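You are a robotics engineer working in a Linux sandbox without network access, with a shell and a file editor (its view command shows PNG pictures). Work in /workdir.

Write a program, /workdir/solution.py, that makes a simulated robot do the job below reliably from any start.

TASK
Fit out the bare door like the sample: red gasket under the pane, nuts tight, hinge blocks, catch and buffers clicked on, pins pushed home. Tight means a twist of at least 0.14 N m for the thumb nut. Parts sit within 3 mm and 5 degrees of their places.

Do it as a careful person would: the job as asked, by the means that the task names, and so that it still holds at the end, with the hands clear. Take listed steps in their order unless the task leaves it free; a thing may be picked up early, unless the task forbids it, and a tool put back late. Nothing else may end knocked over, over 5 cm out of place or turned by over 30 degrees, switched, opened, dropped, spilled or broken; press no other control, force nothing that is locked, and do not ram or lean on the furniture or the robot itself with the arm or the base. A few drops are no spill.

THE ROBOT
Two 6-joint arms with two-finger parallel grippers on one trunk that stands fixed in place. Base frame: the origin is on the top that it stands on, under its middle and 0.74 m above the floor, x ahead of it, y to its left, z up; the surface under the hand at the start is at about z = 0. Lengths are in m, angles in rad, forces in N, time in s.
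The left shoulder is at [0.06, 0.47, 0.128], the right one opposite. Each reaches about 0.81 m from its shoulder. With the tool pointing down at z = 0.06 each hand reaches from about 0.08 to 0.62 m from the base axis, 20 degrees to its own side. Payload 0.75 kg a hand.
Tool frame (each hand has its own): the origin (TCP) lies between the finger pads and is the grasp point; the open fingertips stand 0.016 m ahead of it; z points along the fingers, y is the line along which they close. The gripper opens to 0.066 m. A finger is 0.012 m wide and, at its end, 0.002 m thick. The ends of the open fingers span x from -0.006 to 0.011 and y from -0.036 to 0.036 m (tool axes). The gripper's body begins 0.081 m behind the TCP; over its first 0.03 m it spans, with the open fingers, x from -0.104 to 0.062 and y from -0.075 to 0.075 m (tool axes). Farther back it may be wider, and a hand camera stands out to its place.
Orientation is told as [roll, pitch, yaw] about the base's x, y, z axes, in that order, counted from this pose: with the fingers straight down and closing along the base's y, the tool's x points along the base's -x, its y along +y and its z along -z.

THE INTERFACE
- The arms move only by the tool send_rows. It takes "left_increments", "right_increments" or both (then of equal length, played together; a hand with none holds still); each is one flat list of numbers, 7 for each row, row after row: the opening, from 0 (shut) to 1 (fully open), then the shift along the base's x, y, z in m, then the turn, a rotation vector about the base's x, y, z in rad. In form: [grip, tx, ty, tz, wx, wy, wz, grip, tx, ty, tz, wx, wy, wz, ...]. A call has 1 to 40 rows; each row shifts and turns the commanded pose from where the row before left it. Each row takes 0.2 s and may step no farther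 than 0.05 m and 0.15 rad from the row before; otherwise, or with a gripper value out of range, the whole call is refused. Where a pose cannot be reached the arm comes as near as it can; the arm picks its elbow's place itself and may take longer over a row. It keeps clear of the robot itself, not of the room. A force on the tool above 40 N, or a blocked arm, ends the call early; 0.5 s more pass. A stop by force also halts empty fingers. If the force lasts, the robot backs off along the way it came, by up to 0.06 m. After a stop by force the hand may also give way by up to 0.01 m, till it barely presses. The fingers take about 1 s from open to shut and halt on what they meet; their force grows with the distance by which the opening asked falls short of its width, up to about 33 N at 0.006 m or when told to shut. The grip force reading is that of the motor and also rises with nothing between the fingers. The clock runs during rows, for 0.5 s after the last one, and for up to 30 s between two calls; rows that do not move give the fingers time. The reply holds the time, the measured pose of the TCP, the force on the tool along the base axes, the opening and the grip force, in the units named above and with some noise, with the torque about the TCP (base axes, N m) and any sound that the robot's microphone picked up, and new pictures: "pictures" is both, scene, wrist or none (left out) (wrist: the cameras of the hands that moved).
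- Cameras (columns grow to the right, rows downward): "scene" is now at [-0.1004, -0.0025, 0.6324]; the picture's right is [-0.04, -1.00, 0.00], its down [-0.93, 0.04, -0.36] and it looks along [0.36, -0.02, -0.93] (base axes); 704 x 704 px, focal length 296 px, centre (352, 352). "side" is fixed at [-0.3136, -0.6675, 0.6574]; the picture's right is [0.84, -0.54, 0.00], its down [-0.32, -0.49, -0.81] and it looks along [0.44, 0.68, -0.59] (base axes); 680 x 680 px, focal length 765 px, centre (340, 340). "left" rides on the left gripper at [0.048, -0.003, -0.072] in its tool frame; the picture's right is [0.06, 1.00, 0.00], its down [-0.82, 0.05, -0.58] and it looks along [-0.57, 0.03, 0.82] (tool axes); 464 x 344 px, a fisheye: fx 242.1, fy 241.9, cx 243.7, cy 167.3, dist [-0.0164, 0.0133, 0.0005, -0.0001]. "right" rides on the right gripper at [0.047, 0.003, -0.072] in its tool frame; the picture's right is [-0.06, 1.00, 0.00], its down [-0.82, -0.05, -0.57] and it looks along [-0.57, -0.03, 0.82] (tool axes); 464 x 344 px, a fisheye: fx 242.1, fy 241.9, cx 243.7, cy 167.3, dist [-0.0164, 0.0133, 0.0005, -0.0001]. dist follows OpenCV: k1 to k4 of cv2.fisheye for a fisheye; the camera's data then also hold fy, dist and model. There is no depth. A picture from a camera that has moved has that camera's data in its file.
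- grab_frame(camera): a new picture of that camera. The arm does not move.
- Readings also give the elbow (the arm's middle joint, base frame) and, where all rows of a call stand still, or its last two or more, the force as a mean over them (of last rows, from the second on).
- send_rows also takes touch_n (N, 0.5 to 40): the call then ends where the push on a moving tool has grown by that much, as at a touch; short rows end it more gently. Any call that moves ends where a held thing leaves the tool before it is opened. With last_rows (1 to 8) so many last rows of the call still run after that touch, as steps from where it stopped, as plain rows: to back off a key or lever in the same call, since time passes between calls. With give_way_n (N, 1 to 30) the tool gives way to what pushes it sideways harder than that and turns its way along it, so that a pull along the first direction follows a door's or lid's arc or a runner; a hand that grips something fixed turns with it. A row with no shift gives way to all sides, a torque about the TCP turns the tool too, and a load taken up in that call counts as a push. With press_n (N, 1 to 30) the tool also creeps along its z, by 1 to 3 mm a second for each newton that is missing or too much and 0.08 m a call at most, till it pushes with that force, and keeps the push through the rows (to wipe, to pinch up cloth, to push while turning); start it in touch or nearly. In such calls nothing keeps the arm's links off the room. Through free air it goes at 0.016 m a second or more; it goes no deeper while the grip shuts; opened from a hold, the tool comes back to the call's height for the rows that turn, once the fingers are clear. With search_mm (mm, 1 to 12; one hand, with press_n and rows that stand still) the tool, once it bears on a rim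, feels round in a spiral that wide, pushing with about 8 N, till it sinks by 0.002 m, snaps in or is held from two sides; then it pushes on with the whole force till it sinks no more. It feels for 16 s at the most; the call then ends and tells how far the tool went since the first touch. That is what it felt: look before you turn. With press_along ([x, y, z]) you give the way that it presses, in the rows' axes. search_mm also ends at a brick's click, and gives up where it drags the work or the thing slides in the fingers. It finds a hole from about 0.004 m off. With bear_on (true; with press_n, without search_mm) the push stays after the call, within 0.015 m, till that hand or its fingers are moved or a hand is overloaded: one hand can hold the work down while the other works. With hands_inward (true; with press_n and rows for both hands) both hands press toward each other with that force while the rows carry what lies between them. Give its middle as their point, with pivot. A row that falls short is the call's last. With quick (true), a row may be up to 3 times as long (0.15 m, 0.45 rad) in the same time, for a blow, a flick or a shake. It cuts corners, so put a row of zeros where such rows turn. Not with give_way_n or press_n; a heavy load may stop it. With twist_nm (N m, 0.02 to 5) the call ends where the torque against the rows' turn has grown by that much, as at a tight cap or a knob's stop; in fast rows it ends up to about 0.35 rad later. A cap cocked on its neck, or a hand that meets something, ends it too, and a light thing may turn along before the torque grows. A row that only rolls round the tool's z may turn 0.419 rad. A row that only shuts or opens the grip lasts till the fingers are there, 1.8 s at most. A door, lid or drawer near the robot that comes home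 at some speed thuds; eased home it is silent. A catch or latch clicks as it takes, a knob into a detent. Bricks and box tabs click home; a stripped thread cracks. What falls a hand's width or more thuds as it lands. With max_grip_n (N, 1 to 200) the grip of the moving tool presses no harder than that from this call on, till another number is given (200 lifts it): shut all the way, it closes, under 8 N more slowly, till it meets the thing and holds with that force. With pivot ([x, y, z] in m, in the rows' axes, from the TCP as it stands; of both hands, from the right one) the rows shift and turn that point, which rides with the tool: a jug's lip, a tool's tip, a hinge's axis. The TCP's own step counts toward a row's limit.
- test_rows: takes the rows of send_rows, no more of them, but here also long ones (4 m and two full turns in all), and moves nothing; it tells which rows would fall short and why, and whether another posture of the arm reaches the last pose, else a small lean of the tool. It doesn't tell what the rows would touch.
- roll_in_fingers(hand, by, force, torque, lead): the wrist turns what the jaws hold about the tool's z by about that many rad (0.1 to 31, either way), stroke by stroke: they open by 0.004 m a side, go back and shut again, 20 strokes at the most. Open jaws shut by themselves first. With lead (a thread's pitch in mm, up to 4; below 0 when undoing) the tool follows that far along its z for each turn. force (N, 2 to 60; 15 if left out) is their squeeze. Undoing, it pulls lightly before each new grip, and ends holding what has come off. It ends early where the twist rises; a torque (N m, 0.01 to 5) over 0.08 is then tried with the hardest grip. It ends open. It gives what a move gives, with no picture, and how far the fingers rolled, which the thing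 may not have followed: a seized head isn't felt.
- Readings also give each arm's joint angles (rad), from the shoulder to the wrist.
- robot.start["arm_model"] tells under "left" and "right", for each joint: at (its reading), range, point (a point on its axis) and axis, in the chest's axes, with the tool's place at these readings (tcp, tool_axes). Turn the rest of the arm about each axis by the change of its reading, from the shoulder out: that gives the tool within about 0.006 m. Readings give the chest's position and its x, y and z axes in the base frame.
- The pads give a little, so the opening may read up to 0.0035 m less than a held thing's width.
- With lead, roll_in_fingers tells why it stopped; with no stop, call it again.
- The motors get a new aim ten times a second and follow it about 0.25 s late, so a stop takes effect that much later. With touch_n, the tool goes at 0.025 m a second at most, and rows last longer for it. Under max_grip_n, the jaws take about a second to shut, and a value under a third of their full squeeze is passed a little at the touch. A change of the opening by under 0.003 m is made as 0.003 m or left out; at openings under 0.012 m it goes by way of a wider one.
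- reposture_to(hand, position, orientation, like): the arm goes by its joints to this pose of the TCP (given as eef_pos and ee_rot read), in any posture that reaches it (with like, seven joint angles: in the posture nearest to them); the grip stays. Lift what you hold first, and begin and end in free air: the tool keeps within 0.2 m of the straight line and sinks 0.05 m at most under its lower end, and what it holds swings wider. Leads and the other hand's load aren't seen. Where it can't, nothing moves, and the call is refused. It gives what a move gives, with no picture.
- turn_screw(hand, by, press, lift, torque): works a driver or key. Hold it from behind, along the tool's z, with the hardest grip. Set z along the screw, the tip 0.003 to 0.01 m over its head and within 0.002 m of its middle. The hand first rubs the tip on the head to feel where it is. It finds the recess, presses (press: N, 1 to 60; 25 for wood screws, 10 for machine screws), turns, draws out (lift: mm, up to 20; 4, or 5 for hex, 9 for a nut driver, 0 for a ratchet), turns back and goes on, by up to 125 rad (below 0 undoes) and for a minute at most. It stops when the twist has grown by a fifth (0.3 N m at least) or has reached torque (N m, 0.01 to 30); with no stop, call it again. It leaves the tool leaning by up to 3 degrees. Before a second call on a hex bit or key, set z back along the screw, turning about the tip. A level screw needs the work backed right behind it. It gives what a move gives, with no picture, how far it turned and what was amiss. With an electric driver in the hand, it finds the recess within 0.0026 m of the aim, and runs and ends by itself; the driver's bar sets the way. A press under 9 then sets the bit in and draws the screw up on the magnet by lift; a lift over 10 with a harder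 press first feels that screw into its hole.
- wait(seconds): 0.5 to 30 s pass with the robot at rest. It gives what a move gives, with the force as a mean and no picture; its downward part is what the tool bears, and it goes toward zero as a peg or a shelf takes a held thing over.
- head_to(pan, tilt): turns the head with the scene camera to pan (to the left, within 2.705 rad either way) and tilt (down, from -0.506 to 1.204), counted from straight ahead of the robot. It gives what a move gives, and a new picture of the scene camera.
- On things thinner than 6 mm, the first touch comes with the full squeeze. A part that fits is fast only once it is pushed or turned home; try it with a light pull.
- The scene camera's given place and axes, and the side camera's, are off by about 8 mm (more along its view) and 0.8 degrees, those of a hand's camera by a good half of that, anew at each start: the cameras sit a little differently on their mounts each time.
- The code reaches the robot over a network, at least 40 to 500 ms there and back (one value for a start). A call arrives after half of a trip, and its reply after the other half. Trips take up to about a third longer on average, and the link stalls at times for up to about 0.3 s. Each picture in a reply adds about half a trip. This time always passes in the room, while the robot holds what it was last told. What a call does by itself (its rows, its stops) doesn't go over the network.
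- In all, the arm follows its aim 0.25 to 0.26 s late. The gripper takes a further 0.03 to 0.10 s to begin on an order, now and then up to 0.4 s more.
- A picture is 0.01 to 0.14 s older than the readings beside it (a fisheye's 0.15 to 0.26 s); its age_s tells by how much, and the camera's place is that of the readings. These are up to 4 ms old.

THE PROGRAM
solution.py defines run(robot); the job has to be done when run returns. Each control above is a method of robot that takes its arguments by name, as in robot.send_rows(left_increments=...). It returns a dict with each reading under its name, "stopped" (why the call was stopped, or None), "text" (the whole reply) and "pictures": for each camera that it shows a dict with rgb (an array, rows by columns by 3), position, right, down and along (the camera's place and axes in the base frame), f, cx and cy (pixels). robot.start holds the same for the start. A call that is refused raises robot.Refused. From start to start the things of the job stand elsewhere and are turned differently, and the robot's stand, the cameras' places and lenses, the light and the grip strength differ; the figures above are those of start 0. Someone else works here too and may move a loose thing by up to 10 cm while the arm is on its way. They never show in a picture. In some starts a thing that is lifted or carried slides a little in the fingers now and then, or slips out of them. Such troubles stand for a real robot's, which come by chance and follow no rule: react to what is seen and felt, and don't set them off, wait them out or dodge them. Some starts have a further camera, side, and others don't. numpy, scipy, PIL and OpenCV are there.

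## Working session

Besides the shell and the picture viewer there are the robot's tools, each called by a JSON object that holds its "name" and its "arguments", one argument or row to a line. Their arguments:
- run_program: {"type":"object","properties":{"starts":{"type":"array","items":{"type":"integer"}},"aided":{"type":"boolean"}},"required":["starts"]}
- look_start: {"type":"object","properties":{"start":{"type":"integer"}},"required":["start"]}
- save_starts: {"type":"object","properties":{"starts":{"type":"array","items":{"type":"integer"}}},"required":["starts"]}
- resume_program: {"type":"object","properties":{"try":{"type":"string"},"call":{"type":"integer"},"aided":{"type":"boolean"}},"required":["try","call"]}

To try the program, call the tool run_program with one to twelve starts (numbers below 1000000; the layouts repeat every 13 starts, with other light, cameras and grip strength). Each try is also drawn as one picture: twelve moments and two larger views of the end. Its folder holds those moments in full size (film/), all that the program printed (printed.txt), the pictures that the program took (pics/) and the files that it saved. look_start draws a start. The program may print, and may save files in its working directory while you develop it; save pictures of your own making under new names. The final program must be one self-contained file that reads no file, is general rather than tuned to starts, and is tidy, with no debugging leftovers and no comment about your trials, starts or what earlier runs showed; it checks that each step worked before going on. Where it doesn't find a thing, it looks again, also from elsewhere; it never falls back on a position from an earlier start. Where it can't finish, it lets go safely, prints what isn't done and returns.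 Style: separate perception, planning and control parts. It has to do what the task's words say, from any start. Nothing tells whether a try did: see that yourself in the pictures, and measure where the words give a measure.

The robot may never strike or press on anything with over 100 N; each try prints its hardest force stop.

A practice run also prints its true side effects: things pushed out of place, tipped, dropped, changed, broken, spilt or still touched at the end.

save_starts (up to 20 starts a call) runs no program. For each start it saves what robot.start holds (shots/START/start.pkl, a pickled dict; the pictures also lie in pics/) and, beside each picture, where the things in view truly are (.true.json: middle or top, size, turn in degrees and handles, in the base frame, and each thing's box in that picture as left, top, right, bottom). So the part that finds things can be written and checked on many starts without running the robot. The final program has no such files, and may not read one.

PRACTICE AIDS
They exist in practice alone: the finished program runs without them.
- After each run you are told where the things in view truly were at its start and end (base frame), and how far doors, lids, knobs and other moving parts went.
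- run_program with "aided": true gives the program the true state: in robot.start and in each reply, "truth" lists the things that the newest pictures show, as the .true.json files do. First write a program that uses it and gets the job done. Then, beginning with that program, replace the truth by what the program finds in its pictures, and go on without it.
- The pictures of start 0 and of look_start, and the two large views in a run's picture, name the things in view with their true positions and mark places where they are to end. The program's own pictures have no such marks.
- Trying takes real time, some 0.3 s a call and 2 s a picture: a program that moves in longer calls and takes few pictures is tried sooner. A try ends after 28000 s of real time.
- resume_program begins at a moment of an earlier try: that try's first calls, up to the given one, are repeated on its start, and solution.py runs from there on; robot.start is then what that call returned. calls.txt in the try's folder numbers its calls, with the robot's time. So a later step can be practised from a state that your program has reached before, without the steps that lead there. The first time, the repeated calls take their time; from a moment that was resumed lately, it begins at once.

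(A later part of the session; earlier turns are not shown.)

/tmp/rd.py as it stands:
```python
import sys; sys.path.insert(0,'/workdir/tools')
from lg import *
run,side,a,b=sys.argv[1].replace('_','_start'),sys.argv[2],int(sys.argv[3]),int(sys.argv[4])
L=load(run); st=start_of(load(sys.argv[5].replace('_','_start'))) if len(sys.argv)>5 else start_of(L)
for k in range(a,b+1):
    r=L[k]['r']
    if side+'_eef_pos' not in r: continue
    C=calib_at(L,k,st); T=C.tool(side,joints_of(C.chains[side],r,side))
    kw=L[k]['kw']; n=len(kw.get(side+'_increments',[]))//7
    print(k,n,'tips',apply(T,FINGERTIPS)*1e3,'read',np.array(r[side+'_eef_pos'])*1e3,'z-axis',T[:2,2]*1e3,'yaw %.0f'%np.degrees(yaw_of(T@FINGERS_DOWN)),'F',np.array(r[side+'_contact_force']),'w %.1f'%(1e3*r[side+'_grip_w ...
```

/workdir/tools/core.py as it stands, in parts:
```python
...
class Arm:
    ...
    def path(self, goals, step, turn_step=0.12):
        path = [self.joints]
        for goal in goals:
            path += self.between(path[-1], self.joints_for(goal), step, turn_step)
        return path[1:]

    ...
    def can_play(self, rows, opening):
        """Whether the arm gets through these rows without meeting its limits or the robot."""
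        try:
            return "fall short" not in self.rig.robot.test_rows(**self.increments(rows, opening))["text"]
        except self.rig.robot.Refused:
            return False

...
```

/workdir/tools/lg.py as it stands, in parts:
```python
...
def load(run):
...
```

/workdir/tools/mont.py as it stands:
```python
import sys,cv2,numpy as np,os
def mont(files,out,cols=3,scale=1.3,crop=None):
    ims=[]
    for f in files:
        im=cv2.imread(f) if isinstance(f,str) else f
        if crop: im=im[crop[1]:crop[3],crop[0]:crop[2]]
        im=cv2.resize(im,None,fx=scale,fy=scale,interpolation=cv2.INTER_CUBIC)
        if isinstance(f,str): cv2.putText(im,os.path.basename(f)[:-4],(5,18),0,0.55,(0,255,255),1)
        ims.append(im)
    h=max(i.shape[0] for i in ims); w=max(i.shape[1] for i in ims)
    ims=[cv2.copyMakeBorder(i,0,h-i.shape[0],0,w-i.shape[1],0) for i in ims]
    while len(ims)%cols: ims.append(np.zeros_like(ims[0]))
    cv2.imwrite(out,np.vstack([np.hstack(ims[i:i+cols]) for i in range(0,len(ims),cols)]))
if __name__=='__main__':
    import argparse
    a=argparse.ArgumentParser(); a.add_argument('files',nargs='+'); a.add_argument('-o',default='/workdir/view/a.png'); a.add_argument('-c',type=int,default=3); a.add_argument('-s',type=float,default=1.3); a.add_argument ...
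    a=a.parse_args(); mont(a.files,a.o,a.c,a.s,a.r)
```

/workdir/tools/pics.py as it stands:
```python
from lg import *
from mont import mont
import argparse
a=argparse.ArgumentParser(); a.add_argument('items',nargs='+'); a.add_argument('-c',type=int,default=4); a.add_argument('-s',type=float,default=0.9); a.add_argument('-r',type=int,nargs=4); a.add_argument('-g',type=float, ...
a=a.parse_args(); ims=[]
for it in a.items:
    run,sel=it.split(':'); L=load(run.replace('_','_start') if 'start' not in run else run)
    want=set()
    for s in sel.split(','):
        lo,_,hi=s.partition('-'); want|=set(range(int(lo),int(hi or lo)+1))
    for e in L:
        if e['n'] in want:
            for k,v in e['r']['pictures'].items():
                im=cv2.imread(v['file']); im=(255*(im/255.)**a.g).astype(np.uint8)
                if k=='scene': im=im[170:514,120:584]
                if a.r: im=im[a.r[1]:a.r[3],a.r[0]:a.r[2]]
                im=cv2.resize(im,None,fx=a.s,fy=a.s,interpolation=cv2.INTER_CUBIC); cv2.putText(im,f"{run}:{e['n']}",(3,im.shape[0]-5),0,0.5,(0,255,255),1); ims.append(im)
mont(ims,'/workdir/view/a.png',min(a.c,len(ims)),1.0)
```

```bash
cd /workdir; ./py tools/pics.py 028_118:289,301,316,343,355 -s 0.95 -c 3; ./py - <<'EOF'
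import sys; sys.path.insert(0,'/workdir/tools')
from lg import *
L=load('028_start118')
for k in range(289,356):
    r=L[k]['r']
    if 'right_eef_pos' in r:
        print(k,L[k]['name'],len(L[k]['kw'].get('right_increments',[]))//7,'T',np.array(r['right_ft_torque'])*100,'F',np.array(r['right_contact_force']),'w %.1f'%(1e3*r['right_grip_width']),'j6 %.2f'%r['right_joint angles'][6],'z %.1f'%(1e3*r['right_eef_pos'][2]),r.get('heard') or '',str(r['stopped'] or '')[:40])
EOF
```

```text
289 send_rows 3 T [-1.0 -3.0  1.0] F [-1.0  1.3 -2.5] w 18.6 j6 -2.84 z 51.7  
290 send_rows 2 T [-5.0 -3.0 -8.0] F [ 1.7  9.7 -1.2] w 18.6 j6 -2.84 z 53.3  
291 send_rows 2 T [ 4.0  3.0 -5.0] F [ 0.0  3.0  1.2] w 18.6 j6 -2.84 z 46.8  
292 send_rows 2 T [ 7.0 -4.0  4.0] F [-1.4 -6.6 -1.6] w 18.6 j6 -2.84 z 52.7  
293 send_rows 3 T [-9.0 -3.0  1.0] F [-0.8 -4.1  0.7] w 18.6 j6 -2.84 z 49.5  
294 send_rows 3 T [ 9.0  0.0  7.0] F [-0.4 -6.5 -0.4] w 18.6 j6 -2.83 z 42.3  
295 send_rows 2 T [ 7.0  1.0 -7.0] F [ 0.0 -6.3  4.0] w 18.6 j6 -2.84 z 39.3  
296 send_rows 1 T [11.0  0.0 -5.0] F [-0.7 -5.6  4.9] w 18.6 j6 -2.84 z 39.3  
297 send_rows 29 T [-16.0  13.0   6.0] F [ 0.0 -0.5  5.3] w 18.6 j6 2.83 z 38.3  
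298 send_rows 1 T [-10.0   8.0   4.0] F [ 0.4  0.4  5.0] w 18.6 j6 2.84 z 38.3  
299 send_rows 1 T [-8.0  4.0  5.0] F [-0.9 -3.7  1.2] w 33.6 j6 2.84 z 38.0  
300 send_rows 2 T [ 8.0 -2.0 -3.0] F [ 1.7  3.1 -2.7] w 33.6 j6 2.84 z 39.3  
301 send_rows 16 T [ 5.0 -2.0 -4.0] F [ 0.3  2.3 -2.8] w 33.6 j6 -2.85 z 42.4  
302 send_rows 3 T [ 3.0 -7.0 -5.0] F [-0.9 -6.5  0.7] w 33.6 j6 -2.85 z 35.5  
303 send_rows 1 T [-6.0 -3.0 -4.0] F [ 0.0  1.1  4.5] w 18.6 j6 -2.85 z 35.5  
304 send_rows 29 T [-5.0 13.0  3.0] F [-0.1 -0.5  1.6] w 18.6 j6 2.84 z 34.8  
305 send_rows 1 T [  1.0  11.0   6.0] F [ 0.6 -0.5  2.1] w 18.6 j6 2.84 z 34.8  
306 send_rows 1 T [-10.0   5.0   5.0] F [ 0.9  4.1  1.5] w 33.6 j6 2.85 z 34.5  
307 send_rows 3 T [ 4.0 -5.0 -3.0] F [ 1.0  3.6 -1.3] w 33.6 j6 2.85 z 41.5  
308 send_rows 16 T [-4.0 -6.0 -8.0] F [ 1.1  9.4 -1.8] w 33.6 j6 -2.85 z 44.2  
309 send_rows 3 T [-4.0  6.0  4.0] F [ 0.5  1.0  2.1] w 33.6 j6 -2.85 z 39.1  
310 send_rows 2 T [ 6.0 -3.0  6.0] F [ 0.5 -0.5  1.7] w 33.6 j6 -2.85 z 39.0  
311 send_rows 1 T [ 4.0  5.0  8.0] F [ 0.0  1.0  3.8] w 18.8 j6 -2.84 z 38.9  
312 send_rows 29 T [ 12.0  10.0   7.0] F [-0.6 -0.9  1.2] w 18.8 j6 2.84 z 38.1  
313 send_rows 1 T [ 13.0  10.0   6.0] F [-0.3 -0.5  2.1] w 18.8 j6 2.84 z 38.1  
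314 send_rows 1 T [-8.0 -6.0  8.0] F [-0.1  2.3  1.1] w 33.9 j6 2.85 z 37.4  
315 send_rows 2 T [-9.0  0.0  1.0] F [ 0.9  7.8 -1.7] w 33.9 j6 2.85 z 39.5  
316 send_rows 16 T [ 4.0  3.0 -6.0] F [ 0.6  7.5 -1.3] w 33.9 j6 -2.84 z 41.2  
317 send_rows 2 T [ 7.0 -5.0 -5.0] F [-1.1 -6.0  0.3] w 33.9 j6 -2.85 z 36.0  
318 send_rows 2 T [-9.0 -6.0 11.0] F [ 0.5  0.9  1.1] w 33.9 j6 -2.84 z 35.9  
319 send_rows 2 T [ 9.0  2.0  8.0] F [-1.5 -4.1  0.3] w 33.9 j6 -2.84 z 35.0  
320 send_rows 2 T [-6.0  2.0 -7.0] F [ 1.0  3.1  0.9] w 33.9 j6 -2.84 z 34.9  
321 send_rows 1 T [ 10.0   0.0   2.0] F [-0.3 -2.5 -0.4] w 18.8 j6 -2.84 z 34.8  
322 send_rows 29 T [  1.0  -3.0 -15.0] F [ 0.6  2.2  0.7] w 18.8 j6 1.81 z 34.4  stopped in row 25 (right hand): the torq
323 send_rows 2 T [ 13.0   8.0  16.0] F [ 0.3 -1.4 -0.5] w 18.8 j6 1.83 z 34.4  
324 send_rows 2 T [ 18.0   6.0  12.0] F [-0.9 -2.4 -2.0] w 18.8 j6 1.87 z 34.5  
325 send_rows 2 T [ 11.0   9.0  20.0] F [ 0.8 -0.3 -0.6] w 18.8 j6 1.92 z 34.5  
326 send_rows 2 T [ 19.0   8.0  20.0] F [-0.9 -2.7 -2.5] w 18.8 j6 1.96 z 34.5  
327 send_rows 2 T [ 11.0  11.0  18.0] F [ 0.6 -0.6 -0.6] w 18.8 j6 2.00 z 34.5  
328 send_rows 2 T [ 13.0   5.0  17.0] F [-0.2  0.0 -1.1] w 18.8 j6 2.04 z 34.5  
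329 send_rows 2 T [ 12.0  12.0  16.0] F [-0.3  0.5 -1.1] w 18.8 j6 2.08 z 34.5  
330 send_rows 2 T [ 19.0   6.0  17.0] F [-0.3 -2.5  0.5] w 18.8 j6 2.12 z 34.5  
331 send_rows 2 T [ 16.0   8.0  15.0] F [ 0.8 -0.8 -0.5] w 18.8 j6 2.16 z 34.5  
332 send_rows 2 T [ 18.0   1.0  13.0] F [ 0.8 -2.0 -0.9] w 18.8 j6 2.20 z 34.5  
333 send_rows 2 T [13.0 -9.0 19.0] F [-0.4 -0.6 -0.7] w 18.8 j6 2.23 z 34.5  
334 send_rows 2 T [ 17.0   3.0  14.0] F [-0.2 -3.1  0.2] w 18.8 j6 2.28 z 34.5  
335 send_rows 2 T [ 19.0   7.0  17.0] F [-0.9 -2.7 -2.5] w 18.8 j6 2.32 z 34.5  
336 send_rows 2 T [ 17.0   7.0  12.0] F [-0.9 -0.9 -0.5] w 18.8 j6 2.36 z 34.5  
337 send_rows 2 T [ 16.0   7.0  11.0] F [-0.6 -2.7  0.5] w 18.8 j6 2.40 z 34.5  
338 send_rows 2 T [ 20.0   5.0  11.0] F [-0.7 -2.7 -2.7] w 18.8 j6 2.44 z 34.5  
339 send_rows 2 T [  3.0  12.0  12.0] F [ 0.1 -0.3 -0.4] w 18.8 j6 2.48 z 34.5  
340 send_rows 1 T [  8.0  10.0  11.0] F [-0.8 -1.1  0.1] w 18.8 j6 2.48 z 34.5  
341 send_rows 1 T [ 3.0  2.0 -3.0] F [-0.5 -1.6  0.6] w 33.6 j6 2.48 z 34.5  
342 send_rows 3 T [11.0 -5.0 -9.0] F [ 0.0  3.9 -1.4] w 33.9 j6 2.48 z 43.9  
343 send_rows 16 T [11.0  2.0 -6.0] F [-1.2 -0.5 -2.4] w 33.9 j6 -2.85 z 46.8  
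344 send_rows 1 T [  9.0   1.0 -10.0] F [ 0.4 -1.4 -2.0] w 33.9 j6 -2.85 z 49.4  
345 send_rows 2 T [-7.0  4.0 -1.0] F [ 0.6  9.6 -1.0] w 33.9 j6 -2.85 z 50.6  
346 send_rows 3 T [-9.0 -1.0 -6.0] F [ 1.5  5.7 -1.2] w 33.9 j6 -2.85 z 51.0  
347 send_rows 5 T [-4.0  0.0  2.0] F [ 0.8  0.7  1.3] w 33.9 j6 -2.85 z 38.2  
348 send_rows 2 T [ 9.0  2.0 -7.0] F [-0.9 -5.8  0.5] w 33.9 j6 -2.85 z 33.6  
349 send_rows 1 T [  6.0   5.0  18.0] F [-1.6 -3.5  1.4] w 20.3 j6 -2.85 z 33.8  
350 send_rows 2 T [-12.0  -1.0  40.0] F [-1.0 -0.4  3.2] w 20.6 j6 -2.84 z 33.8  
351 send_rows 2 T [-8.0 -1.0 40.0] F [-1.0 -0.6  3.0] w 20.9 j6 -2.80 z 33.9  
352 send_rows 1 T [-5.0 -7.0 44.0] F [ 0.2 -2.1  3.0] w 20.9 j6 -2.80 z 33.9  
353 send_rows 1 T [ 9.0 -6.0  8.0] F [ 0.1 -4.4  0.0] w 33.9 j6 -2.78 z 33.5  
354 send_rows 3 T [ -4.0  -3.0 -10.0] F [ 0.3  3.9 -2.5] w 33.9 j6 -2.79 z 38.7  
355 send_rows 7 T [  9.0  -5.0 -12.0] F [-0.8  2.1 -3.1] w 33.9 j6 -2.79 z 87.5  
```

View /workdir/view/a.png

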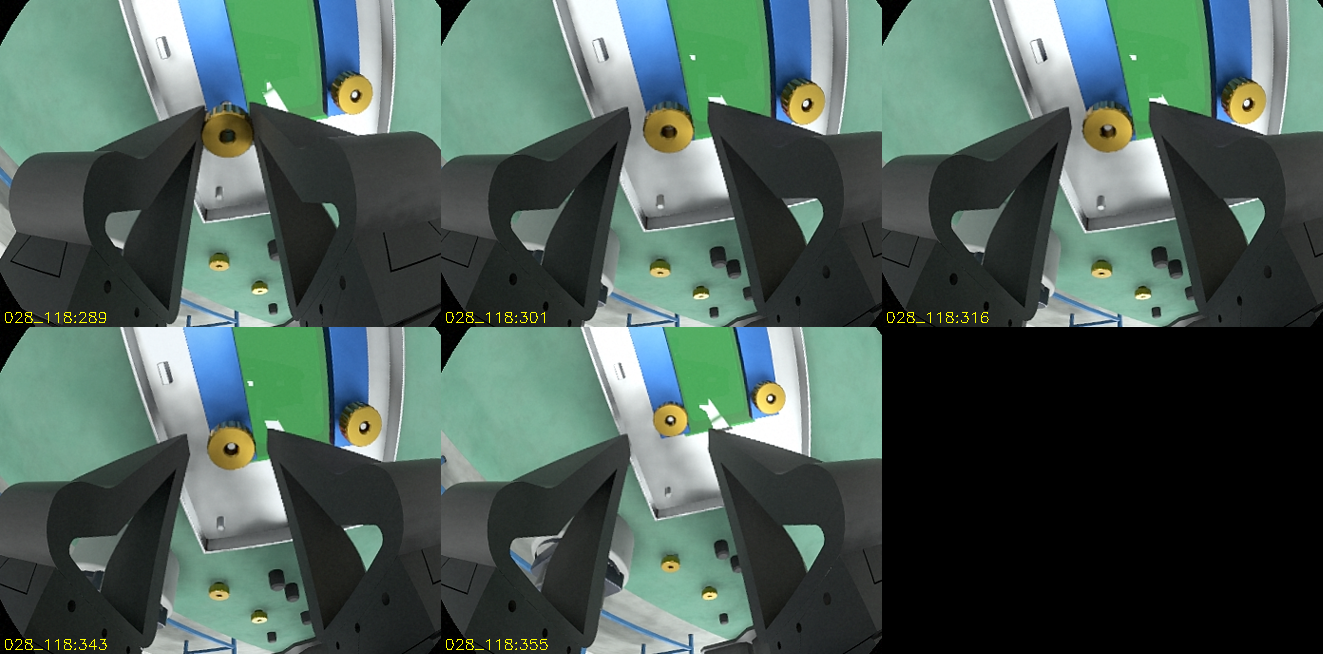

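```bash
cd /workdir; for r in runs/026_start* runs/028_start*; do echo "$(basename $r | cut -c1-3,9-) $(grep OVERHANG $r/notes.txt | awk '{printf "%s %s ", $4, $5}')"; awk '/ rests /{gsub(/[\[\]]/," "); rest=$6; w0=$NF} /regripped/{gsub(/[\[\]]/," "); z=$6} /stopped \[/{gsub(/[\[\]]/," "); z=$6} /felt/{s=s sprintf(" (%s z%s w%s)", $(NF-4), z, $NF)} /SEATED turns/{print "    rest " rest " w" w0 " turns " $5 s; s=""}' $r/notes.txt; done
```

```text
026t100 right -0.6 left -1.5 
    rest 8.2 w19.0 turns 6.04 (0.203 z2.7 w18.7)
    rest 9.0 w18.5 turns 6.38 (0.177 z7.0 w18.0) (0.167 z7.1 w19.0) (0.153 z6.3 w18.7)
    rest 5.7 w18.7 turns 6.36 (0.163 z6.6 w18.7) (0.183 z7.0 w19.0) (0.183 z2.5 w18.7)
    rest 7.4 w18.7 turns 6.42 (0.163 z3.3 w18.7) (0.130 z3.2 w19.0) (0.160 z5.0 w19.0) (0.190 z4.4 w19.0)
026t101 right -2.1 left 0.7 
    rest 4.9 w18.6 turns 6.08 (0.000 z7.5 w18.8) (0.210 z6.3 w18.6)
026t102 right -0.3 left 1.0 
    rest 9.0 w18.2 turns 6.17 (0.197 z5.0 w18.7) (0.237 z3.4 w18.6)
    rest 5.5 w18.6 turns 6.17 (0.190 z4.8 w18.9) (0.207 z3.2 w18.6)
    rest 4.1 w18.7 turns 6.08 (0.210 z4.9 w18.4)
    rest 8.7 w18.2 turns 6.22 (0.080 z8.0 w0.0) (0.237 z5.8 w18.6)
026t103 right 0.6 left -1.2 
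    rest 8.7 w18.8 turns 6.07 (0.203 z4.9 w18.5)
    rest 6.8 w18.2 turns 6.13 (0.190 z4.0 w18.5) (0.217 z3.8 w18.5)
    rest 5.8 w18.2 turns 6.15 (0.197 z3.6 w18.5) (0.207 z6.6 w18.5)
    rest 7.1 w18.5 turns 6.29 (0.190 z4.5 w18.5) (0.193 z3.0 w18.8) (0.187 z4.7 w18.8)
026t104 right 1.8 left 1.8 
    rest 8.5 w18.4 turns 6.07 (0.233 z4.9 w18.7)
    rest 8.1 w18.4 turns 6.21 (0.193 z3.5 w18.4) (0.217 z3.5 w18.7)
    rest 8.1 w18.7 turns 6.05 (0.213 z6.4 w18.4)
    rest 8.2 w18.4 turns 6.13 (0.220 z3.5 w18.4)
026t105 right -0.3 left 1.0 
    rest 9.4 w18.6 turns 7.23 (0.185 z7.5 w18.6) (0.208 z3.8 w22.4)
    rest 9.5 w18.6 turns 4.75 (0.160 z4.9 w18.6) (0.027 z6.1 w18.9) (0.040 z5.9 w18.6) (0.337 z3.7 w20.8)
    rest 6.6 w18.6 turns 6.07 (0.203 z3.6 w18.6)
    rest 7.9 w18.6 turns 6.08 (0.210 z4.7 w18.6)
026t106 right -1.6 left -0.4 
    rest 7.3 w18.5 turns 6.33 (0.180 z5.1 w18.9) (0.160 z4.0 w18.9) (0.183 z3.3 w18.9)
    rest 6.3 w18.5 turns 6.61 (0.127 z3.9 w18.9) (0.140 z3.5 w18.9) (0.143 z3.3 w18.9) (0.160 z3.1 w18.5) (0.167 z4.6 w18.5)
    rest 6.5 w18.9 turns 6.38 (0.157 z5.8 w18.9) (0.150 z4.6 w18.9) (0.177 z2.8 w18.5)
    rest 7.4 w18.5 turns 6.37 (0.173 z6.5 w18.9) (0.160 z3.2 w18.9) (0.170 z4.7 w18.9)
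026t107 right -2.1 left -0.6 
    rest 8.8 w18.8 turns 6.08 (0.217 z5.6 w18.6)
    rest 7.4 w18.6 turns 6.12 (0.210 z4.3 w18.4)
    rest 6.7 w18.8 turns 6.08 (0.217 z4.9 w18.6)
    rest 8.2 w18.4 turns 6.09 (0.207 z4.5 w18.4)
026t108 right 2.0 left -0.5 
    rest 10.6 w18.5 turns 6.28 (0.197 z9.1 w17.5) (0.220 z4.6 w18.5)
    rest 9.1 w18.9 turns 6.12 (0.210 z4.8 w18.5)
    rest 9.4 w18.9 turns 6.14 (0.203 z6.5 w18.5)
    rest 5.2 w18.5 turns 6.10 (0.207 z7.5 w18.5)
026t109 right -0.0 left 1.2 
    rest 7.2 w18.5 turns 6.09 (0.223 z7.7 w18.5)
026t110 right 2.6 left -2.6 
    rest 8.5 w18.6 turns 6.80 (0.185 z6.8 w0.0) (0.185 z4.8 w18.9) (0.158 z6.0 w18.9)
    rest 7.1 w18.6 turns 6.60 (0.157 z2.6 w18.9) (0.187 z4.8 w18.9) (0.180 z3.8 w18.9)
    rest 7.4 w18.9 turns 6.44 (0.177 z3.8 w17.5) (0.077 z3.5 w18.6) (0.150 z2.5 w18.6) (0.117 z3.3 w18.6)
    rest 8.8 w18.9 turns 6.31 (0.130 z7.2 w17.5) (0.143 z7.0 w18.6) (0.170 z7.1 w18.6)
026t111 right 2.2 left 0.4 
    rest 7.5 w19.0 turns 6.07 (0.217 z5.4 w18.7)
    rest 6.5 w18.7 turns 6.34 (0.150 z7.1 w16.9) (0.183 z3.0 w18.5) (0.203 z2.7 w18.7)
    rest 8.4 w18.5 turns 6.11 (0.203 z5.3 w18.5)
    rest 6.0 w18.5 turns 6.11 (0.210 z3.1 w18.7)
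028t112 right -1.5 left 2.0 
    rest 8.5 w18.5 turns 6.39 (0.180 z4.7 w17.5) (0.187 z6.2 w18.9) (0.180 z4.2 w18.6)
    rest 7.6 w18.9 turns 6.39 (0.177 z4.6 w18.9) (0.170 z5.9 w18.7) (0.177 z3.6 w18.9)
    rest 7.5 w18.6 turns 6.38 (0.163 z8.5 w18.2) (0.177 z4.2 w18.9) (0.160 z6.0 w18.7)
    rest 8.0 w18.5 turns 6.17 (0.153 z7.0 w18.7) (0.233 z2.9 w18.7)
028t113 right -0.7 left -1.2 
    rest 6.3 w18.3 turns 6.21 (0.197 z5.3 w18.3) (0.213 z7.6 w18.6)
    rest 7.0 w18.6 turns 6.05 (0.213 z7.9 w18.3)
    rest 7.6 w18.3 turns 6.14 (0.220 z3.3 w18.6)
    rest 7.6 w18.3 turns 6.09 (0.210 z3.3 w18.3)
028t114 right 0.1 left 1.4 
    rest 6.9 w18.7 turns 6.40 (0.118 z5.8 w17.5) (0.172 z4.4 w18.7) (0.158 z3.6 w18.7)
    rest 6.0 w18.7 turns 6.37 (0.157 z6.0 w18.3) (0.180 z3.9 w18.7) (0.210 z5.5 w18.7)
    rest 5.9 w18.7 turns 6.56 (0.173 z4.9 w18.7) (0.157 z4.9 w18.7) (0.190 z4.5 w18.7)
028t115 right -2.9 left -0.9 
    rest 5.9 w18.4 turns 6.39 (0.190 z6.1 w18.0) (0.177 z5.6 w18.7) (0.153 z3.3 w18.4)
    rest 8.3 w18.4 turns 6.16 (0.200 z4.9 w18.0)
    rest 7.6 w18.7 turns 6.13 (0.207 z4.5 w18.7)
    rest 8.3 w18.4 turns 6.09 (0.203 z4.5 w18.4)
028t116 right 0.7 left -0.2 
    rest 8.9 w18.5 turns 6.09 (0.200 z5.8 w18.6)
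    rest 10.7 w18.5 turns 6.19 (0.190 z4.6 w18.2) (0.233 z5.6 w18.9)
    rest 9.3 w18.6 turns 6.39 (0.183 z8.1 w18.6) (0.187 z4.8 w19.0) (0.177 z2.8 w18.9)
    rest 7.8 w18.6 turns 6.60 (0.160 z9.0 w18.2) (0.150 z6.1 w18.8) (0.133 z6.0 w18.6) (0.133 z2.4 w18.6) (0.140 z3.3 w18.8)
028t117 right 1.9 left -0.6 
    rest 7.1 w18.9 turns 6.31 (0.180 z4.6 w18.4) (0.197 z6.3 w18.6) (0.223 z4.7 w18.7)
    rest 7.4 w18.6 turns 6.36 (0.197 z4.2 w18.7) (0.200 z5.8 w18.9) (0.200 z4.6 w18.9)
    rest 8.1 w18.7 turns 6.38 (0.177 z4.0 w18.6) (0.177 z4.1 w18.9) (0.190 z4.2 w18.9)
    rest 8.7 w18.9 turns 6.34 (0.173 z4.7 w18.6) (0.193 z5.8 w18.6) (0.177 z3.8 w18.7)
028t118 right 0.8 left 2.1 
    rest 10.8 w18.6 turns 6.30 (0.157 z4.6 w17.7) (0.097 z4.5 w18.8) (0.313 z2.5 w23.5)
    rest 8.9 w18.6 turns 3.57 (0.128 z3.9 w18.8) (0.223 z3.4 w20.9)
    rest 62.3 w0.0 turns 6.57 (0.063 z4.0 w11.6) (0.173 z3.2 w19.1) (0.147 z2.1 w19.1) (0.183 z2.5 w19.1)
    rest 8.5 w18.6 turns 6.16 (0.213 z4.3 w17.7)
028t119 right -1.3 left -2.1 
    rest 6.2 w18.9 turns 6.35 (0.147 z4.3 w18.6) (0.160 z6.1 w18.7) (0.177 z5.0 w18.7)
    rest 6.4 w18.7 turns 6.36 (0.200 z5.6 w18.1) (0.193 z4.0 w18.9) (0.207 z2.9 w18.7)
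    rest 6.3 w18.6 turns 6.31 (0.173 z5.3 w18.6) (0.200 z6.5 w18.6) (0.190 z4.8 w18.6)
    rest 6.8 w18.9 turns 6.06 (0.203 z4.9 w18.6)
028t120 right -2.8 left -0.9 
    rest 6.1 w18.5 turns 6.11 (0.203 z5.7 w18.6)
    rest 7.2 w18.6 turns 6.25 (0.197 z5.9 w17.9) (0.213 z5.3 w18.5)
    rest 7.4 w18.7 turns 6.33 (0.167 z8.4 w16.0) (0.183 z4.7 w18.6) (0.207 z4.3 w18.6)
    rest 7.8 w18.3 turns 6.11 (0.203 z3.9 w18.5)
028t121 right 0.4 left -0.4 
    rest 7.8 w18.5 turns 6.16 (0.183 z7.3 w18.5) (0.200 z2.6 w18.5)
    rest 5.3 w18.5 turns 6.14 (0.230 z6.5 w18.5)
    rest 9.5 w18.9 turns 6.20 (0.000 z10.6 w0.0) (0.000 z7.5 w18.5) (0.210 z4.1 w18.5)
    rest 8.7 w18.1 turns 6.11 (0.203 z4.7 w18.5)
028t122 right -0.2 left 1.5 
    rest 7.9 w18.6 turns 6.26 (0.207 z7.1 w16.8)
    rest 7.4 w18.6 turns 6.10 (0.200 z7.3 w18.6)
    rest 8.2 w18.6 turns 6.35 (0.157 z6.8 w18.7) (0.177 z6.4 w18.7) (0.160 z4.3 w18.6)
    rest 7.5 w18.9 turns 6.35 (0.193 z5.2 w18.6) (0.193 z4.2 w18.6) (0.187 z4.4 w18.6)
028t123 right 3.0 left -0.9 
    rest 8.6 w18.4 turns 6.19 (0.210 z4.8 w17.5)
    rest 4.7 w18.6 turns 6.39 (0.163 z6.3 w17.9) (0.183 z5.6 w18.6) (0.157 z3.4 w18.6)
    rest 7.7 w18.6 turns 6.46 (0.000 z9.5 w0.0) (0.163 z4.1 w18.9) (0.170 z2.6 w18.9) (0.177 z7.2 w19.1)
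    rest 8.4 w18.4 turns 6.33 (0.197 z7.8 w18.6) (0.180 z3.6 w18.9) (0.203 z7.0 w18.6)
```

```bash
cd /workdir; grep -n "TAKE\|PLACE\|TROUBLE\|SEATED" runs/028_start114/notes.txt | cut -c1-160 | sed -n 12,40p; awk 'NR>=118 && NR<=175' runs/028_start114/notes.txt | cut -c1-220
```

```text
114:[122 206s]   SEATED sur 0 share 1.00 131/131 130/130 27/28 [ 0.0  0.1 -0.2 -4.8 -1.2  1.2]
115:[123 213s] TAKE right thumb nut [  32.5 -293.5    0.0]
123:[132 226s] PLACE right thumb nut at (36, 31) mm on the door
145:[156 263s] TROUBLE the fingers miss it
151:[160 268s] TROUBLE it is not on its stud
152:[160 268s] TAKE right thumb nut [197.9  -4.5  20.0]
154:[164 272s] TROUBLE the thumb nut is not where it was seen
155:[167 282s] TAKE right thumb nut [  57.8 -249.8    0.0]
163:[176 297s] PLACE right thumb nut at (36, 31) mm on the door
230:[311 505s]   SEATED turns 6.40 twists [ 118.3  171.7  158.3]
231:[311 505s] TAKE right thumb nut [  40.4 -148.3    0.0]
239:[320 516s] PLACE right thumb nut at (36, -31) mm on the door
302:[450 726s]   SEATED turns 6.37 twists [ 156.7  180.0  210.0]
303:[450 726s] TAKE right thumb nut [   9.0 -194.5    0.0]
311:[459 737s] PLACE right thumb nut at (-36, 31) mm on the door
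377:[596 956s]   SEATED turns 6.56 twists [ 173.3  156.7  190.0]
378:[624 1001s] TROUBLE no loose thumb nut is to be found
379:[651 1038s] TROUBLE no loose thumb nut is to be found
380:[678 1075s] TROUBLE no loose thumb nut is to be found
381:[705 1113s] TROUBLE no loose thumb nut is to be found
382:[732 1150s] TROUBLE no loose thumb nut is to be found
383:[759 1187s] TROUBLE no loose thumb nut is to be found
384:[786 1225s] TROUBLE no loose thumb nut is to be found
385:[813 1262s] TROUBLE no loose thumb nut is to be found
386:[840 1300s] TROUBLE no loose thumb nut is to be found
387:[867 1337s] TROUBLE no loose thumb nut is to be found
388:[894 1375s] TROUBLE no loose thumb nut is to be found
389:[921 1412s] TROUBLE no loose thumb nut is to be found
390:[948 1450s] TROUBLE no loose thumb nut is to be found
[127 220s]   locate thumb nut mat sur 0 share 1.00 8/8 2/2 7/7 10/10 8/8 8/8 [-0.9  0.6  0.0  0.0  0.0 -0.0]
[129 223s]     descend 0.1 F [-0.3  0.1  1.9]
[130 224s]   pinch w 18.7
[130 224s]   gripped w 18.7 miss [ 0.1  0.5  0.3  3.3 -2.9 -4.7] F [-0.2  0.4  4.8]
[131 226s]   held | sur 1 share 1.00 [ 0.6 -0.3  0.5  0.0  0.2 -0.0] | sur 0 share 0.95 [ 0.3 -0.3  1.1  0.1  0.0  0.0] w 18.7
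[132 226s] PLACE right thumb nut at (36, 31) mm on the door
[134 232s]   door ok sur 1 share 0.99 32/33 69/69 60/60 [-0.3 -1.0  0.1 -0.1 -1.0  0.4]
[134 232s]   held | sur 1 share 1.00 [ 0.0  0.2 -0.0 -1.1  0.0  0.0] | sur 1 share 1.04 [ 1.8  0.1 -2.4 -0.6 -0.0 -0.0] w 18.7
[135 233s]   door ok sur 0 share 1.00 33/33 63/63 53/53 [-0.1 -0.2  0.2  0.4 -0.2  0.7]
[135 233s]   held | sur 0 share 1.00 [ 0.0  0.0 -0.0 -0.1 -0.1 -0.0] | sur 0 share 1.05 [ 0.9 -0.0 -1.1  0.1 -0.1 -0.0] w 18.7
[137 233s]   stroke -2.85 2.85
[139 237s]   axis error [-3.4 -2.4  0.3] sway [   -0.7     0.3     3.1    -6.1    -7.6 -2599.5]
[140 238s]   door ok sur 0 share 0.99 27/27 43/44 57/57 [-0.1  0.0 -0.0  0.0  1.4 -1.2]
[140 238s]   held | NONE  | NONE  w 18.7
[143 242s]     dip 6.7: 0.75 [ 0.1  2.5  1.3] F [-1.5 -4.9 -0.4]
[144 243s]     dip 6.7: 0.03 [-0.3  2.3  1.1] F [-1.2 -4.2  5.8]
[144 243s]   enter [ 0.0  0.0] at [-1.7 -1.5  9.6] tilt [ 2.1  3.3  1.0] F [-1.2 -4.2  5.8]
[145 244s]   door ok sur 12 share 0.99 26/26 44/44 55/56 [ 1.7  0.2 -0.9  1.2 -5.3 -2.5]
[145 244s]   held | NONE  | NONE  w 18.7
[147 246s]     dip 6.8: 0.82 [ 0.0 -0.2  0.4] F [ 0.9  0.4  6.8]
[148 247s]     dip 6.8: 0.20 [ 0.6  1.0 -0.9] F [-1.3 -4.5  8.4]
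[148 247s]   enter [ 0.0  0.0] at [-1.2 -0.1  7.6] tilt [-5.5 -4.8 -0.2] F [-1.3 -4.5  8.4]
[149 248s]    rests [-2.3  0.5 10.7] lean [-4.0  8.2] roll -2.86 F [-0.9 -0.5  6.2] Tz 0.110 w 18.7
[150 254s]    turned [ 0.6  7.4  7.9] lean [-1.0 -8.3] roll 2.84 F [ 0.5 -4.0  3.1] Tz 0.100 w 18.7
[154 261s]   door ok sur 2 share 1.00 44/44 36/36 47/47 [-1.3 -0.2  0.2 -0.4  2.3 -1.4]
[154 261s]     centre [-4.9 -0.3 -6.3 -7.7 -0.2 -0.0]
[155 262s]     centre [ -0.1   0.4   0.7   2.6 -23.3  -1.8]
[156 263s] TROUBLE the fingers miss it
[158 266s]    rests [-2.4  1.5 73.5] lean [-21.1   0.5] roll -2.84 F [ 0.0  0.4 -3.1] Tz 0.060 w 14.0
[159 267s]   door ok sur 1 share 1.00 45/45 54/54 74/74 [-0.0 -0.9  0.0 -0.7  1.0  3.9]
[159 267s]   nut height NONE 
[160 268s]   door ok sur 0 share 1.00 49/49 52/53 73/72 [ 0.1  0.1  0.1 -0.0  1.0  0.2]
[160 268s]   nut height NONE 
[160 268s] TROUBLE it is not on its stud
[160 268s] TAKE right thumb nut [197.9  -4.5  20.0]
[162 270s]   locate thumb nut steel NONE [ 0.0  0.0  0.0  0.0  0.0  0.0]
[164 272s] TROUBLE the thumb nut is not where it was seen
[167 282s] TAKE right thumb nut [  57.8 -249.8    0.0]
[169 289s]   locate thumb nut mat sur 0 share 1.00 8/8 8/8 6/6 8/8 8/8 8/8 [ 0.7 -0.2  0.0  0.0  0.0 -0.0]
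[170 289s]   grasp turn 60 lean 0.0 at 0 0 crowd 0.00 1
[171 291s]   locate thumb nut mat sur 0 share 1.00 8/8 7/7 3/3 7/7 8/8 10/10 [-1.6  0.7  0.0  0.0  0.0 -0.0]
[173 294s]     descend -0.2 F [ 0.8 -1.4  1.1]
[174 295s]   pinch w 18.7
[174 295s]   gripped w 18.7 miss [ 1.1  1.0  0.4 -1.2 -2.5 -1.5] F [ 0.3  1.6  0.6]
[175 297s]   held | sur 0 share 1.00 [ 0.4 -0.1  0.2  0.1  0.0 -0.0] | sur 0 share 1.00 [ 0.7 -0.1 -0.2  0.0 -0.0 -0.0] w 18.7
[176 297s] PLACE right thumb nut at (36, 31) mm on the door
[178 302s]   door ok sur 1 share 0.99 42/42 33/33 56/58 59/59 [-0.5  0.3  0.4  2.0 -1.0  1.9]
[178 302s]   held | sur 0 share 0.86 [-0.0 -0.1 -0.0  0.4 -0.2 -0.0] | sur 0 share 0.86 [-0.0 -0.1 -0.2  0.4 -0.1 -0.0] w 18.7
[179 304s]   door ok sur 4 share 0.99 38/38 33/33 51/52 53/53 [-0.4  0.2  0.7 -0.3 -0.7 -2.8]
[179 304s]   held | sur 0 share 0.73 [-0.1 -0.0 -0.1  0.2 -0.5 -0.0] | sur 0 share 0.73 [ 0.3 -0.1 -1.1  0.4 -0.1 -0.0] w 18.7
[181 304s]   stroke -2.85 2.85
[183 307s]   axis error [ 2.4  1.9 -0.2] sway [   -3.2     1.8     1.8     4.4     5.9 -2585.8]
[184 308s]   door ok sur 1 share 0.99 27/27 44/45 58/58 [ 0.1  0.4 -0.1  0.0  1.1 -1.5]
[184 308s]   held | sur 1 share 0.59 [-0.2  0.1 -0.1 -0.4 -0.4  0.0] | sur 0 share 0.59 [ 0.5  0.0 -1.5 -0.2 -0.0 -0.0] w 18.7
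[186 310s]     dip 6.7: 1.08 [-0.6 -0.5 -0.2] F [-0.7 -0.3  1.3]
[186 310s]   enter [ 0.0  0.0] at [ 0.7 -0.2  8.3] tilt [ 1.6 -2.8 -0.3] F [-0.7 -0.3  1.3]
[188 312s]    rests [-0.1  0.2  6.9] lean [-3.6 -8.4] roll -2.84 F [ 0.4 -0.3  5.3] Tz -0.040 w 18.7
[189 321s]    turned [-0.0  0.0  6.0] lean [ -4.2 -10.3] roll 2.83 F [ 0.5 -1.0  3.0] Tz 0.110 w 18.3
```

```bash
cd /workdir; ./py tools/pics.py 028_114:135,140,145,154,159,160,162,164 -s 0.8 -c 4; ./py /tmp/rd.py 028_114 right 140 156 | cut -c1-170
```

```text
140 3 tips [200.2  -0.2  45.2] read [195.0  -6.6  70.8] z-axis [ 4.2  6.9] yaw -125 F [ 1.2  0.4 -3.5] w 18.7 None
141 2 tips [198.3  -0.7  39.7] read [193.4  -7.1  65.4] z-axis [-0.4 12.7] yaw -125 F [ 1.3  1.1  1.3] w 18.7 None
142 2 tips [200.0  -2.3  38.2] read [194.8  -8.5  63.8] z-axis [ 4.6 -1.5] yaw -125 F [-1.6 -6.6 -1.2] w 18.7 None
143 3 tips [ 199.5    1.1   33.2] read [194.7  -5.1  58.9] z-axis [ 2.2  4.1] yaw -124 F [-1.5 -4.9 -0.4] w 18.7 None
144 3 tips [ 199.1    0.9   33.0] read [194.2  -5.3  58.6] z-axis [ 5.7 -0.7] yaw -125 F [-1.2 -4.2  5.8] w 18.7 None
145 3 tips [197.4  -3.2  42.5] read [192.3  -9.0  69.2] z-axis [ -2.4 -12.2] yaw -124 F [ 1.1  5.7 -1.7] w 18.7 None
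146 2 tips [199.6  -1.4  37.8] read [194.8  -7.5  64.3] z-axis [ 3.6  2.8] yaw -125 F [ 0.2 -0.9  1.4] w 18.7 None
147 3 tips [199.7  -0.1  32.3] read [195.3  -6.0  59.0] z-axis [-4.0  4.2] yaw -124 F [ 0.9  0.4  6.8] w 18.7 None
148 3 tips [ 200.4    1.1   30.9] read [196.0  -4.9  57.6] z-axis [-2.4  7.0] yaw -124 F [-1.3 -4.5  8.4] w 18.7 None
149 1 tips [ 200.5    1.1   30.9] read [196.2  -4.9  57.6] z-axis [-4.0  8.2] yaw -125 F [-0.9 -0.5  6.2] w 18.7 None
150 29 tips [203.9  -3.9  28.0] read [200.8 -10.2  54.0] z-axis [-1.0 -8.3] yaw -91 F [ 0.5 -4.0  3.1] w 18.7 None
151 1 tips [204.0  -3.7  27.9] read [200.9 -10.0  53.9] z-axis [-0.8 -7.5] yaw -92 F [ 1.5 -2.6  4.7] w 18.7 None
152 1 tips [203.5  -1.7  27.9] read [200.5  -8.1  53.9] z-axis [-0.7  1.7] yaw -92 F [-1.1 -2.2  0.6] w 33.5 None
153 2 tips [202.9  -3.2  29.5] read [199.8  -9.6  55.5] z-axis [-1.6 -3.0] yaw -92 F [ 0.5  0.4 -2.9] w 33.5 None
154 16 tips [203.7  -1.5  32.9] read [198.9  -7.9  58.7] z-axis [-0.2  7.7] yaw -126 F [-0.5  1.5 -1.4] w 33.5 None
155 3 tips [199.0  -2.2  25.9] read [194.6  -7.9  52.3] z-axis [-23.3  -2.7] yaw -125 F [-0.4 -1.6  1.6] w 33.5 None
156 1 tips [198.4  -2.4  25.3] read [194.1  -7.9  51.8] z-axis [-27.5  -3.2] yaw -126 F [-1.0 -2.5  2.2] w 4.3 None
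```

View /workdir/view/a.png

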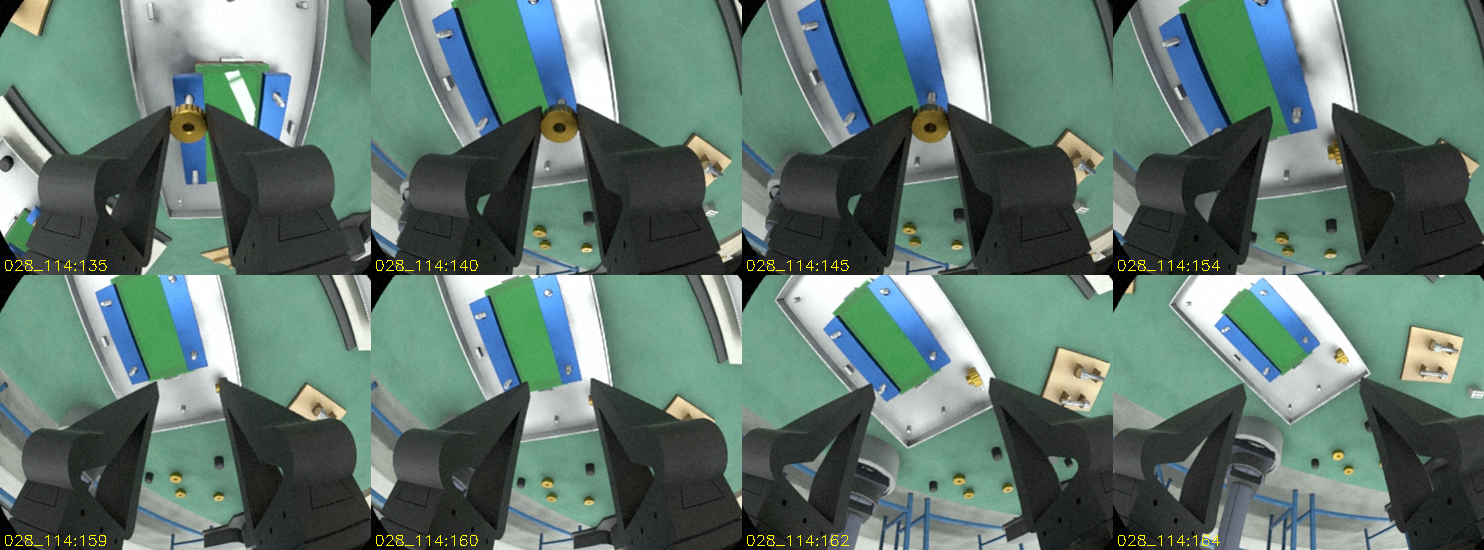

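```bash
cd /workdir; grep -n "TAKE.*catch" runs/028_start117/notes.txt | head -2; awk '/TAKE right catch/{c++} c>=1 && c<=2' runs/028_start117/notes.txt | cut -c1-200 | head -40; grep -h -A3 "TAKE.*catch" runs/026_start104/notes.txt | cut -c1-200
```

```text
463:[747 1192s] TAKE right catch [ 139.5 -371.0    0.0]
478:[788 1216s] TAKE right catch [ 138.0 -366.8   -0.0]
[747 1192s] TAKE right catch [ 139.5 -371.0    0.0]
[753 1196s]   locate catch mat sur 0 share 1.00 51/51 20/20 101/101 20/20 [-0.4 -0.2  0.0  0.0  0.0 -6.2]
[764 1196s]   grasp turn 180 lean 0.6 at 0 0 crowd 0.00 1
[765 1199s]   locate catch mat sur 0 share 1.02 47/44 20/20 25/25 51/51 25/25 19/19 [ 0.6  0.2  0.0  0.0  0.0  0.5]
[767 1202s]     descend -0.9 F [ 0.7  0.3  2.3]
[768 1204s]   pinch w 34.9
[768 1204s]   gripped w 34.9 miss [ 2.2  0.1  1.2  9.0 -5.1  5.0] F [ 1.5 -0.4  6.7]
[770 1206s]   held | sur 1 share 0.96 [-0.1 -0.1 -1.0  4.8 -7.2 -5.5] | sur 0 share 0.98 [ 0.1  0.2 -2.7 11.0 -2.9 -4.5] w 34.9
[770 1206s] PLACE right catch at (0, 0) mm on the door
[773 1206s] TROUBLE the right hand cannot get there
[775 1208s]   held | sur 0 share 0.93 [ 0.0  0.0 -0.1  0.1 -2.3 -0.1] | sur 1 share 0.96 [ 0.1  0.3 -2.4  4.4 -1.8 -0.5] w 34.9
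[775 1208s] PLACE right catch at (0, 0) mm on the door
[778 1208s] TROUBLE the right hand cannot get there
[780 1209s]   held | sur 0 share 0.92 [ 0.0  0.0 -0.1  0.3 -1.5  0.7] | sur 0 share 0.95 [ 0.1  0.3 -1.9  7.0 -1.2  0.5] w 34.9
[785 1213s]     dip 3.0: 1.61 [-0.1 -1.2 -1.1] F [-0.4  0.5  1.6]
[788 1216s] TAKE right catch [ 138.0 -366.8   -0.0]
[801 1221s]   locate catch mat sur 0 share 1.00 51/51 20/20 101/101 20/20 [ 0.1  0.1  0.0  0.0  0.0 -4.0]
[812 1221s]   grasp turn 180 lean 0.6 at 0 0 crowd 0.00 1
[813 1225s]   locate catch mat sur 0 share 0.91 46/44 19/19 9/25 48/51 25/25 20/20 [ 0.3 -0.3  0.0  0.0  0.0 -6.3]
[815 1228s]     descend -0.4 F [ 0.4 -1.8  0.8]
[816 1229s]   pinch w 34.9
[816 1229s]   gripped w 34.9 miss [  1.3   1.1   0.5   0.4 -16.3  -1.1] F [-0.5 -0.8  1.3]
[818 1231s]   held | sur 1 share 0.98 [-0.1  0.1 -1.0 11.1 -0.2 -6.6] | sur 1 share 0.98 [-0.4  0.6 -4.4 25.0 -3.1 -7.4] w 34.9
[818 1231s] PLACE right catch at (0, 0) mm on the door
[821 1231s] TROUBLE the right hand cannot get there
[823 1232s]   held | sur 0 share 0.91 [ 0.0  0.0 -0.1  0.3 -0.9  0.0] | sur 1 share 0.91 [-0.1  0.5 -3.8  9.9 -3.5 -0.9] w 34.9
[823 1232s] PLACE right catch at (0, 0) mm on the door
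[826 1232s] TROUBLE the right hand cannot get there
[827 1234s]   held | sur 0 share 0.91 [ 0.0  0.0 -0.1  0.8 -1.0  0.3] | sur 1 share 0.90 [-0.1  0.4 -2.6 16.0 -3.1 -0.4] w 34.9
[827 1234s] PLACE right catch at (0, 0) mm on the door
[830 1234s] TROUBLE the right hand cannot get there
[831 1236s]   held | sur 0 share 0.89 [ 0.0  0.0 -0.0  0.7 -1.7 -0.6] | sur 1 share 0.90 [-0.0  0.5 -4.0  9.5 -3.4 -1.6] w 34.9
[836 1240s]     dip 3.0: 1.32 [-1.0 -1.3 -0.4] F [ 0.9  0.7  2.5]
[565 1040s] TAKE right catch [ 139.0 -371.0    0.0]
[569 1044s]   locate catch mat sur 0 share 1.00 51/51 20/20 51/51 20/20 [  0.1   0.1   0.0   0.0   0.0  15.2]
[580 1044s]   grasp turn 180 lean 0.6 at 0 0 crowd 0.00 1
[581 1048s]   locate catch mat sur 0 share 1.00 51/51 20/20 101/101 20/20 [ 0.3  0.5  0.0  0.0  0.0 -5.6]
--
[595 1071s] TAKE right catch [201.1 -65.6  12.0]
[601 1075s]   locate catch green sur 0 share 0.60 2/51 30/45 51/51 19/20 13/25 [ 0.2  0.6 -0.0  0.0  0.0 -3.2]
[602 1075s]   grasp turn 180 lean 0.0 at 0 0 crowd 0.27 1
[603 1076s]   locate catch green sur 0 share 0.56 0/51 12/25 20/20 51/51 20/20 5/25 [ 1.0 -0.6  0.0  0.0  0.0  5.2]
```

```bash
cd /workdir; for r in runs/026_start* runs/028_start* runs/016_start*; do awk '/ rests /{gsub(/[\[\]]/," "); x0=$4;y0=$5;z0=$6; f=1; next} /turned \[|stopped \[/{if(f){gsub(/[\[\]]/," "); printf "%s %.1f %.1f %.1f\n", FILENAME, sqrt($4*$4+$5*$5), sqrt(($4-x0)^2+($5-y0)^2), $6-z0; f=0}}' $r/notes.txt; done | sort -k2 -n -r | head -12
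```

```text
runs/028_start114/notes.txt 7.7 5.7 -2.0
runs/028_start114/notes.txt 7.4 7.5 -2.8
runs/026_start101/notes.txt 5.9 4.3 0.4
runs/028_start113/notes.txt 5.1 2.5 -1.7
runs/016_start51/notes.txt 5.1 2.6 -1.2
runs/028_start115/notes.txt 4.8 2.5 -0.6
runs/016_start42/notes.txt 4.4 2.8 -0.4
runs/026_start104/notes.txt 3.9 2.3 -0.9
runs/026_start103/notes.txt 3.6 2.1 -1.1
runs/016_start42/notes.txt 3.6 2.2 -0.8
runs/028_start121/notes.txt 3.4 2.1 -0.9
runs/026_start110/notes.txt 3.2 1.3 -0.8
```

```bash
cd /workdir; cat /tmp/t1.py | head -40; ./py - <<'EOF'
import sys; sys.path.insert(0,'/workdir/tools')
from lg import *
L=load('028_start117')
for k in range(769,775):
    print(k,L[k]['name'],L[k]['r']['text'][:400].replace('\n',' ') if L[k]['name']=='test_rows' else '')
EOF
```

```text
import sys; sys.path.insert(0,'/workdir/tools')
from lg import *
run,a,b=sys.argv[1],int(sys.argv[2]),int(sys.argv[3]); pat=sys.argv[4]
L=load(run.replace('_','_start'))
for e in L:
    if a<=e['n']<=b:
        kw={k:(len(v)//7 if 'incr' in k else v) for k,v in e.get('kw',{}).items()}
        t=[(x['name'],np.round(np.array(x['centre'])*1e3).astype(int).tolist(),x['yaw'],x.get('tilt')) for x in (e['r'].get('truth') or []) if any(p in x['name'] for p in pat.split(','))]
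        print(e['n'],e['name'],kw,list(e['r']['pictures']),t, e['r'].get('stopped') or '')
769 test_rows every row is in reach
770 send_rows 
771 test_rows every row is in reach
772 test_rows right hand would fall short: row 11, 13, 14, 15, 16, 17 (row 11: the arm would meet the robot's body; short by 0.011 m and 0.035 rad; another posture of the arm reaches the last pose)
773 test_rows right hand would fall short: row 19, 20, 21 (row 19: the arm would meet the robot's body; short by 0.024 m and 0.017 rad; another posture of the arm reaches the last pose)
774 test_rows every row is in reach
```

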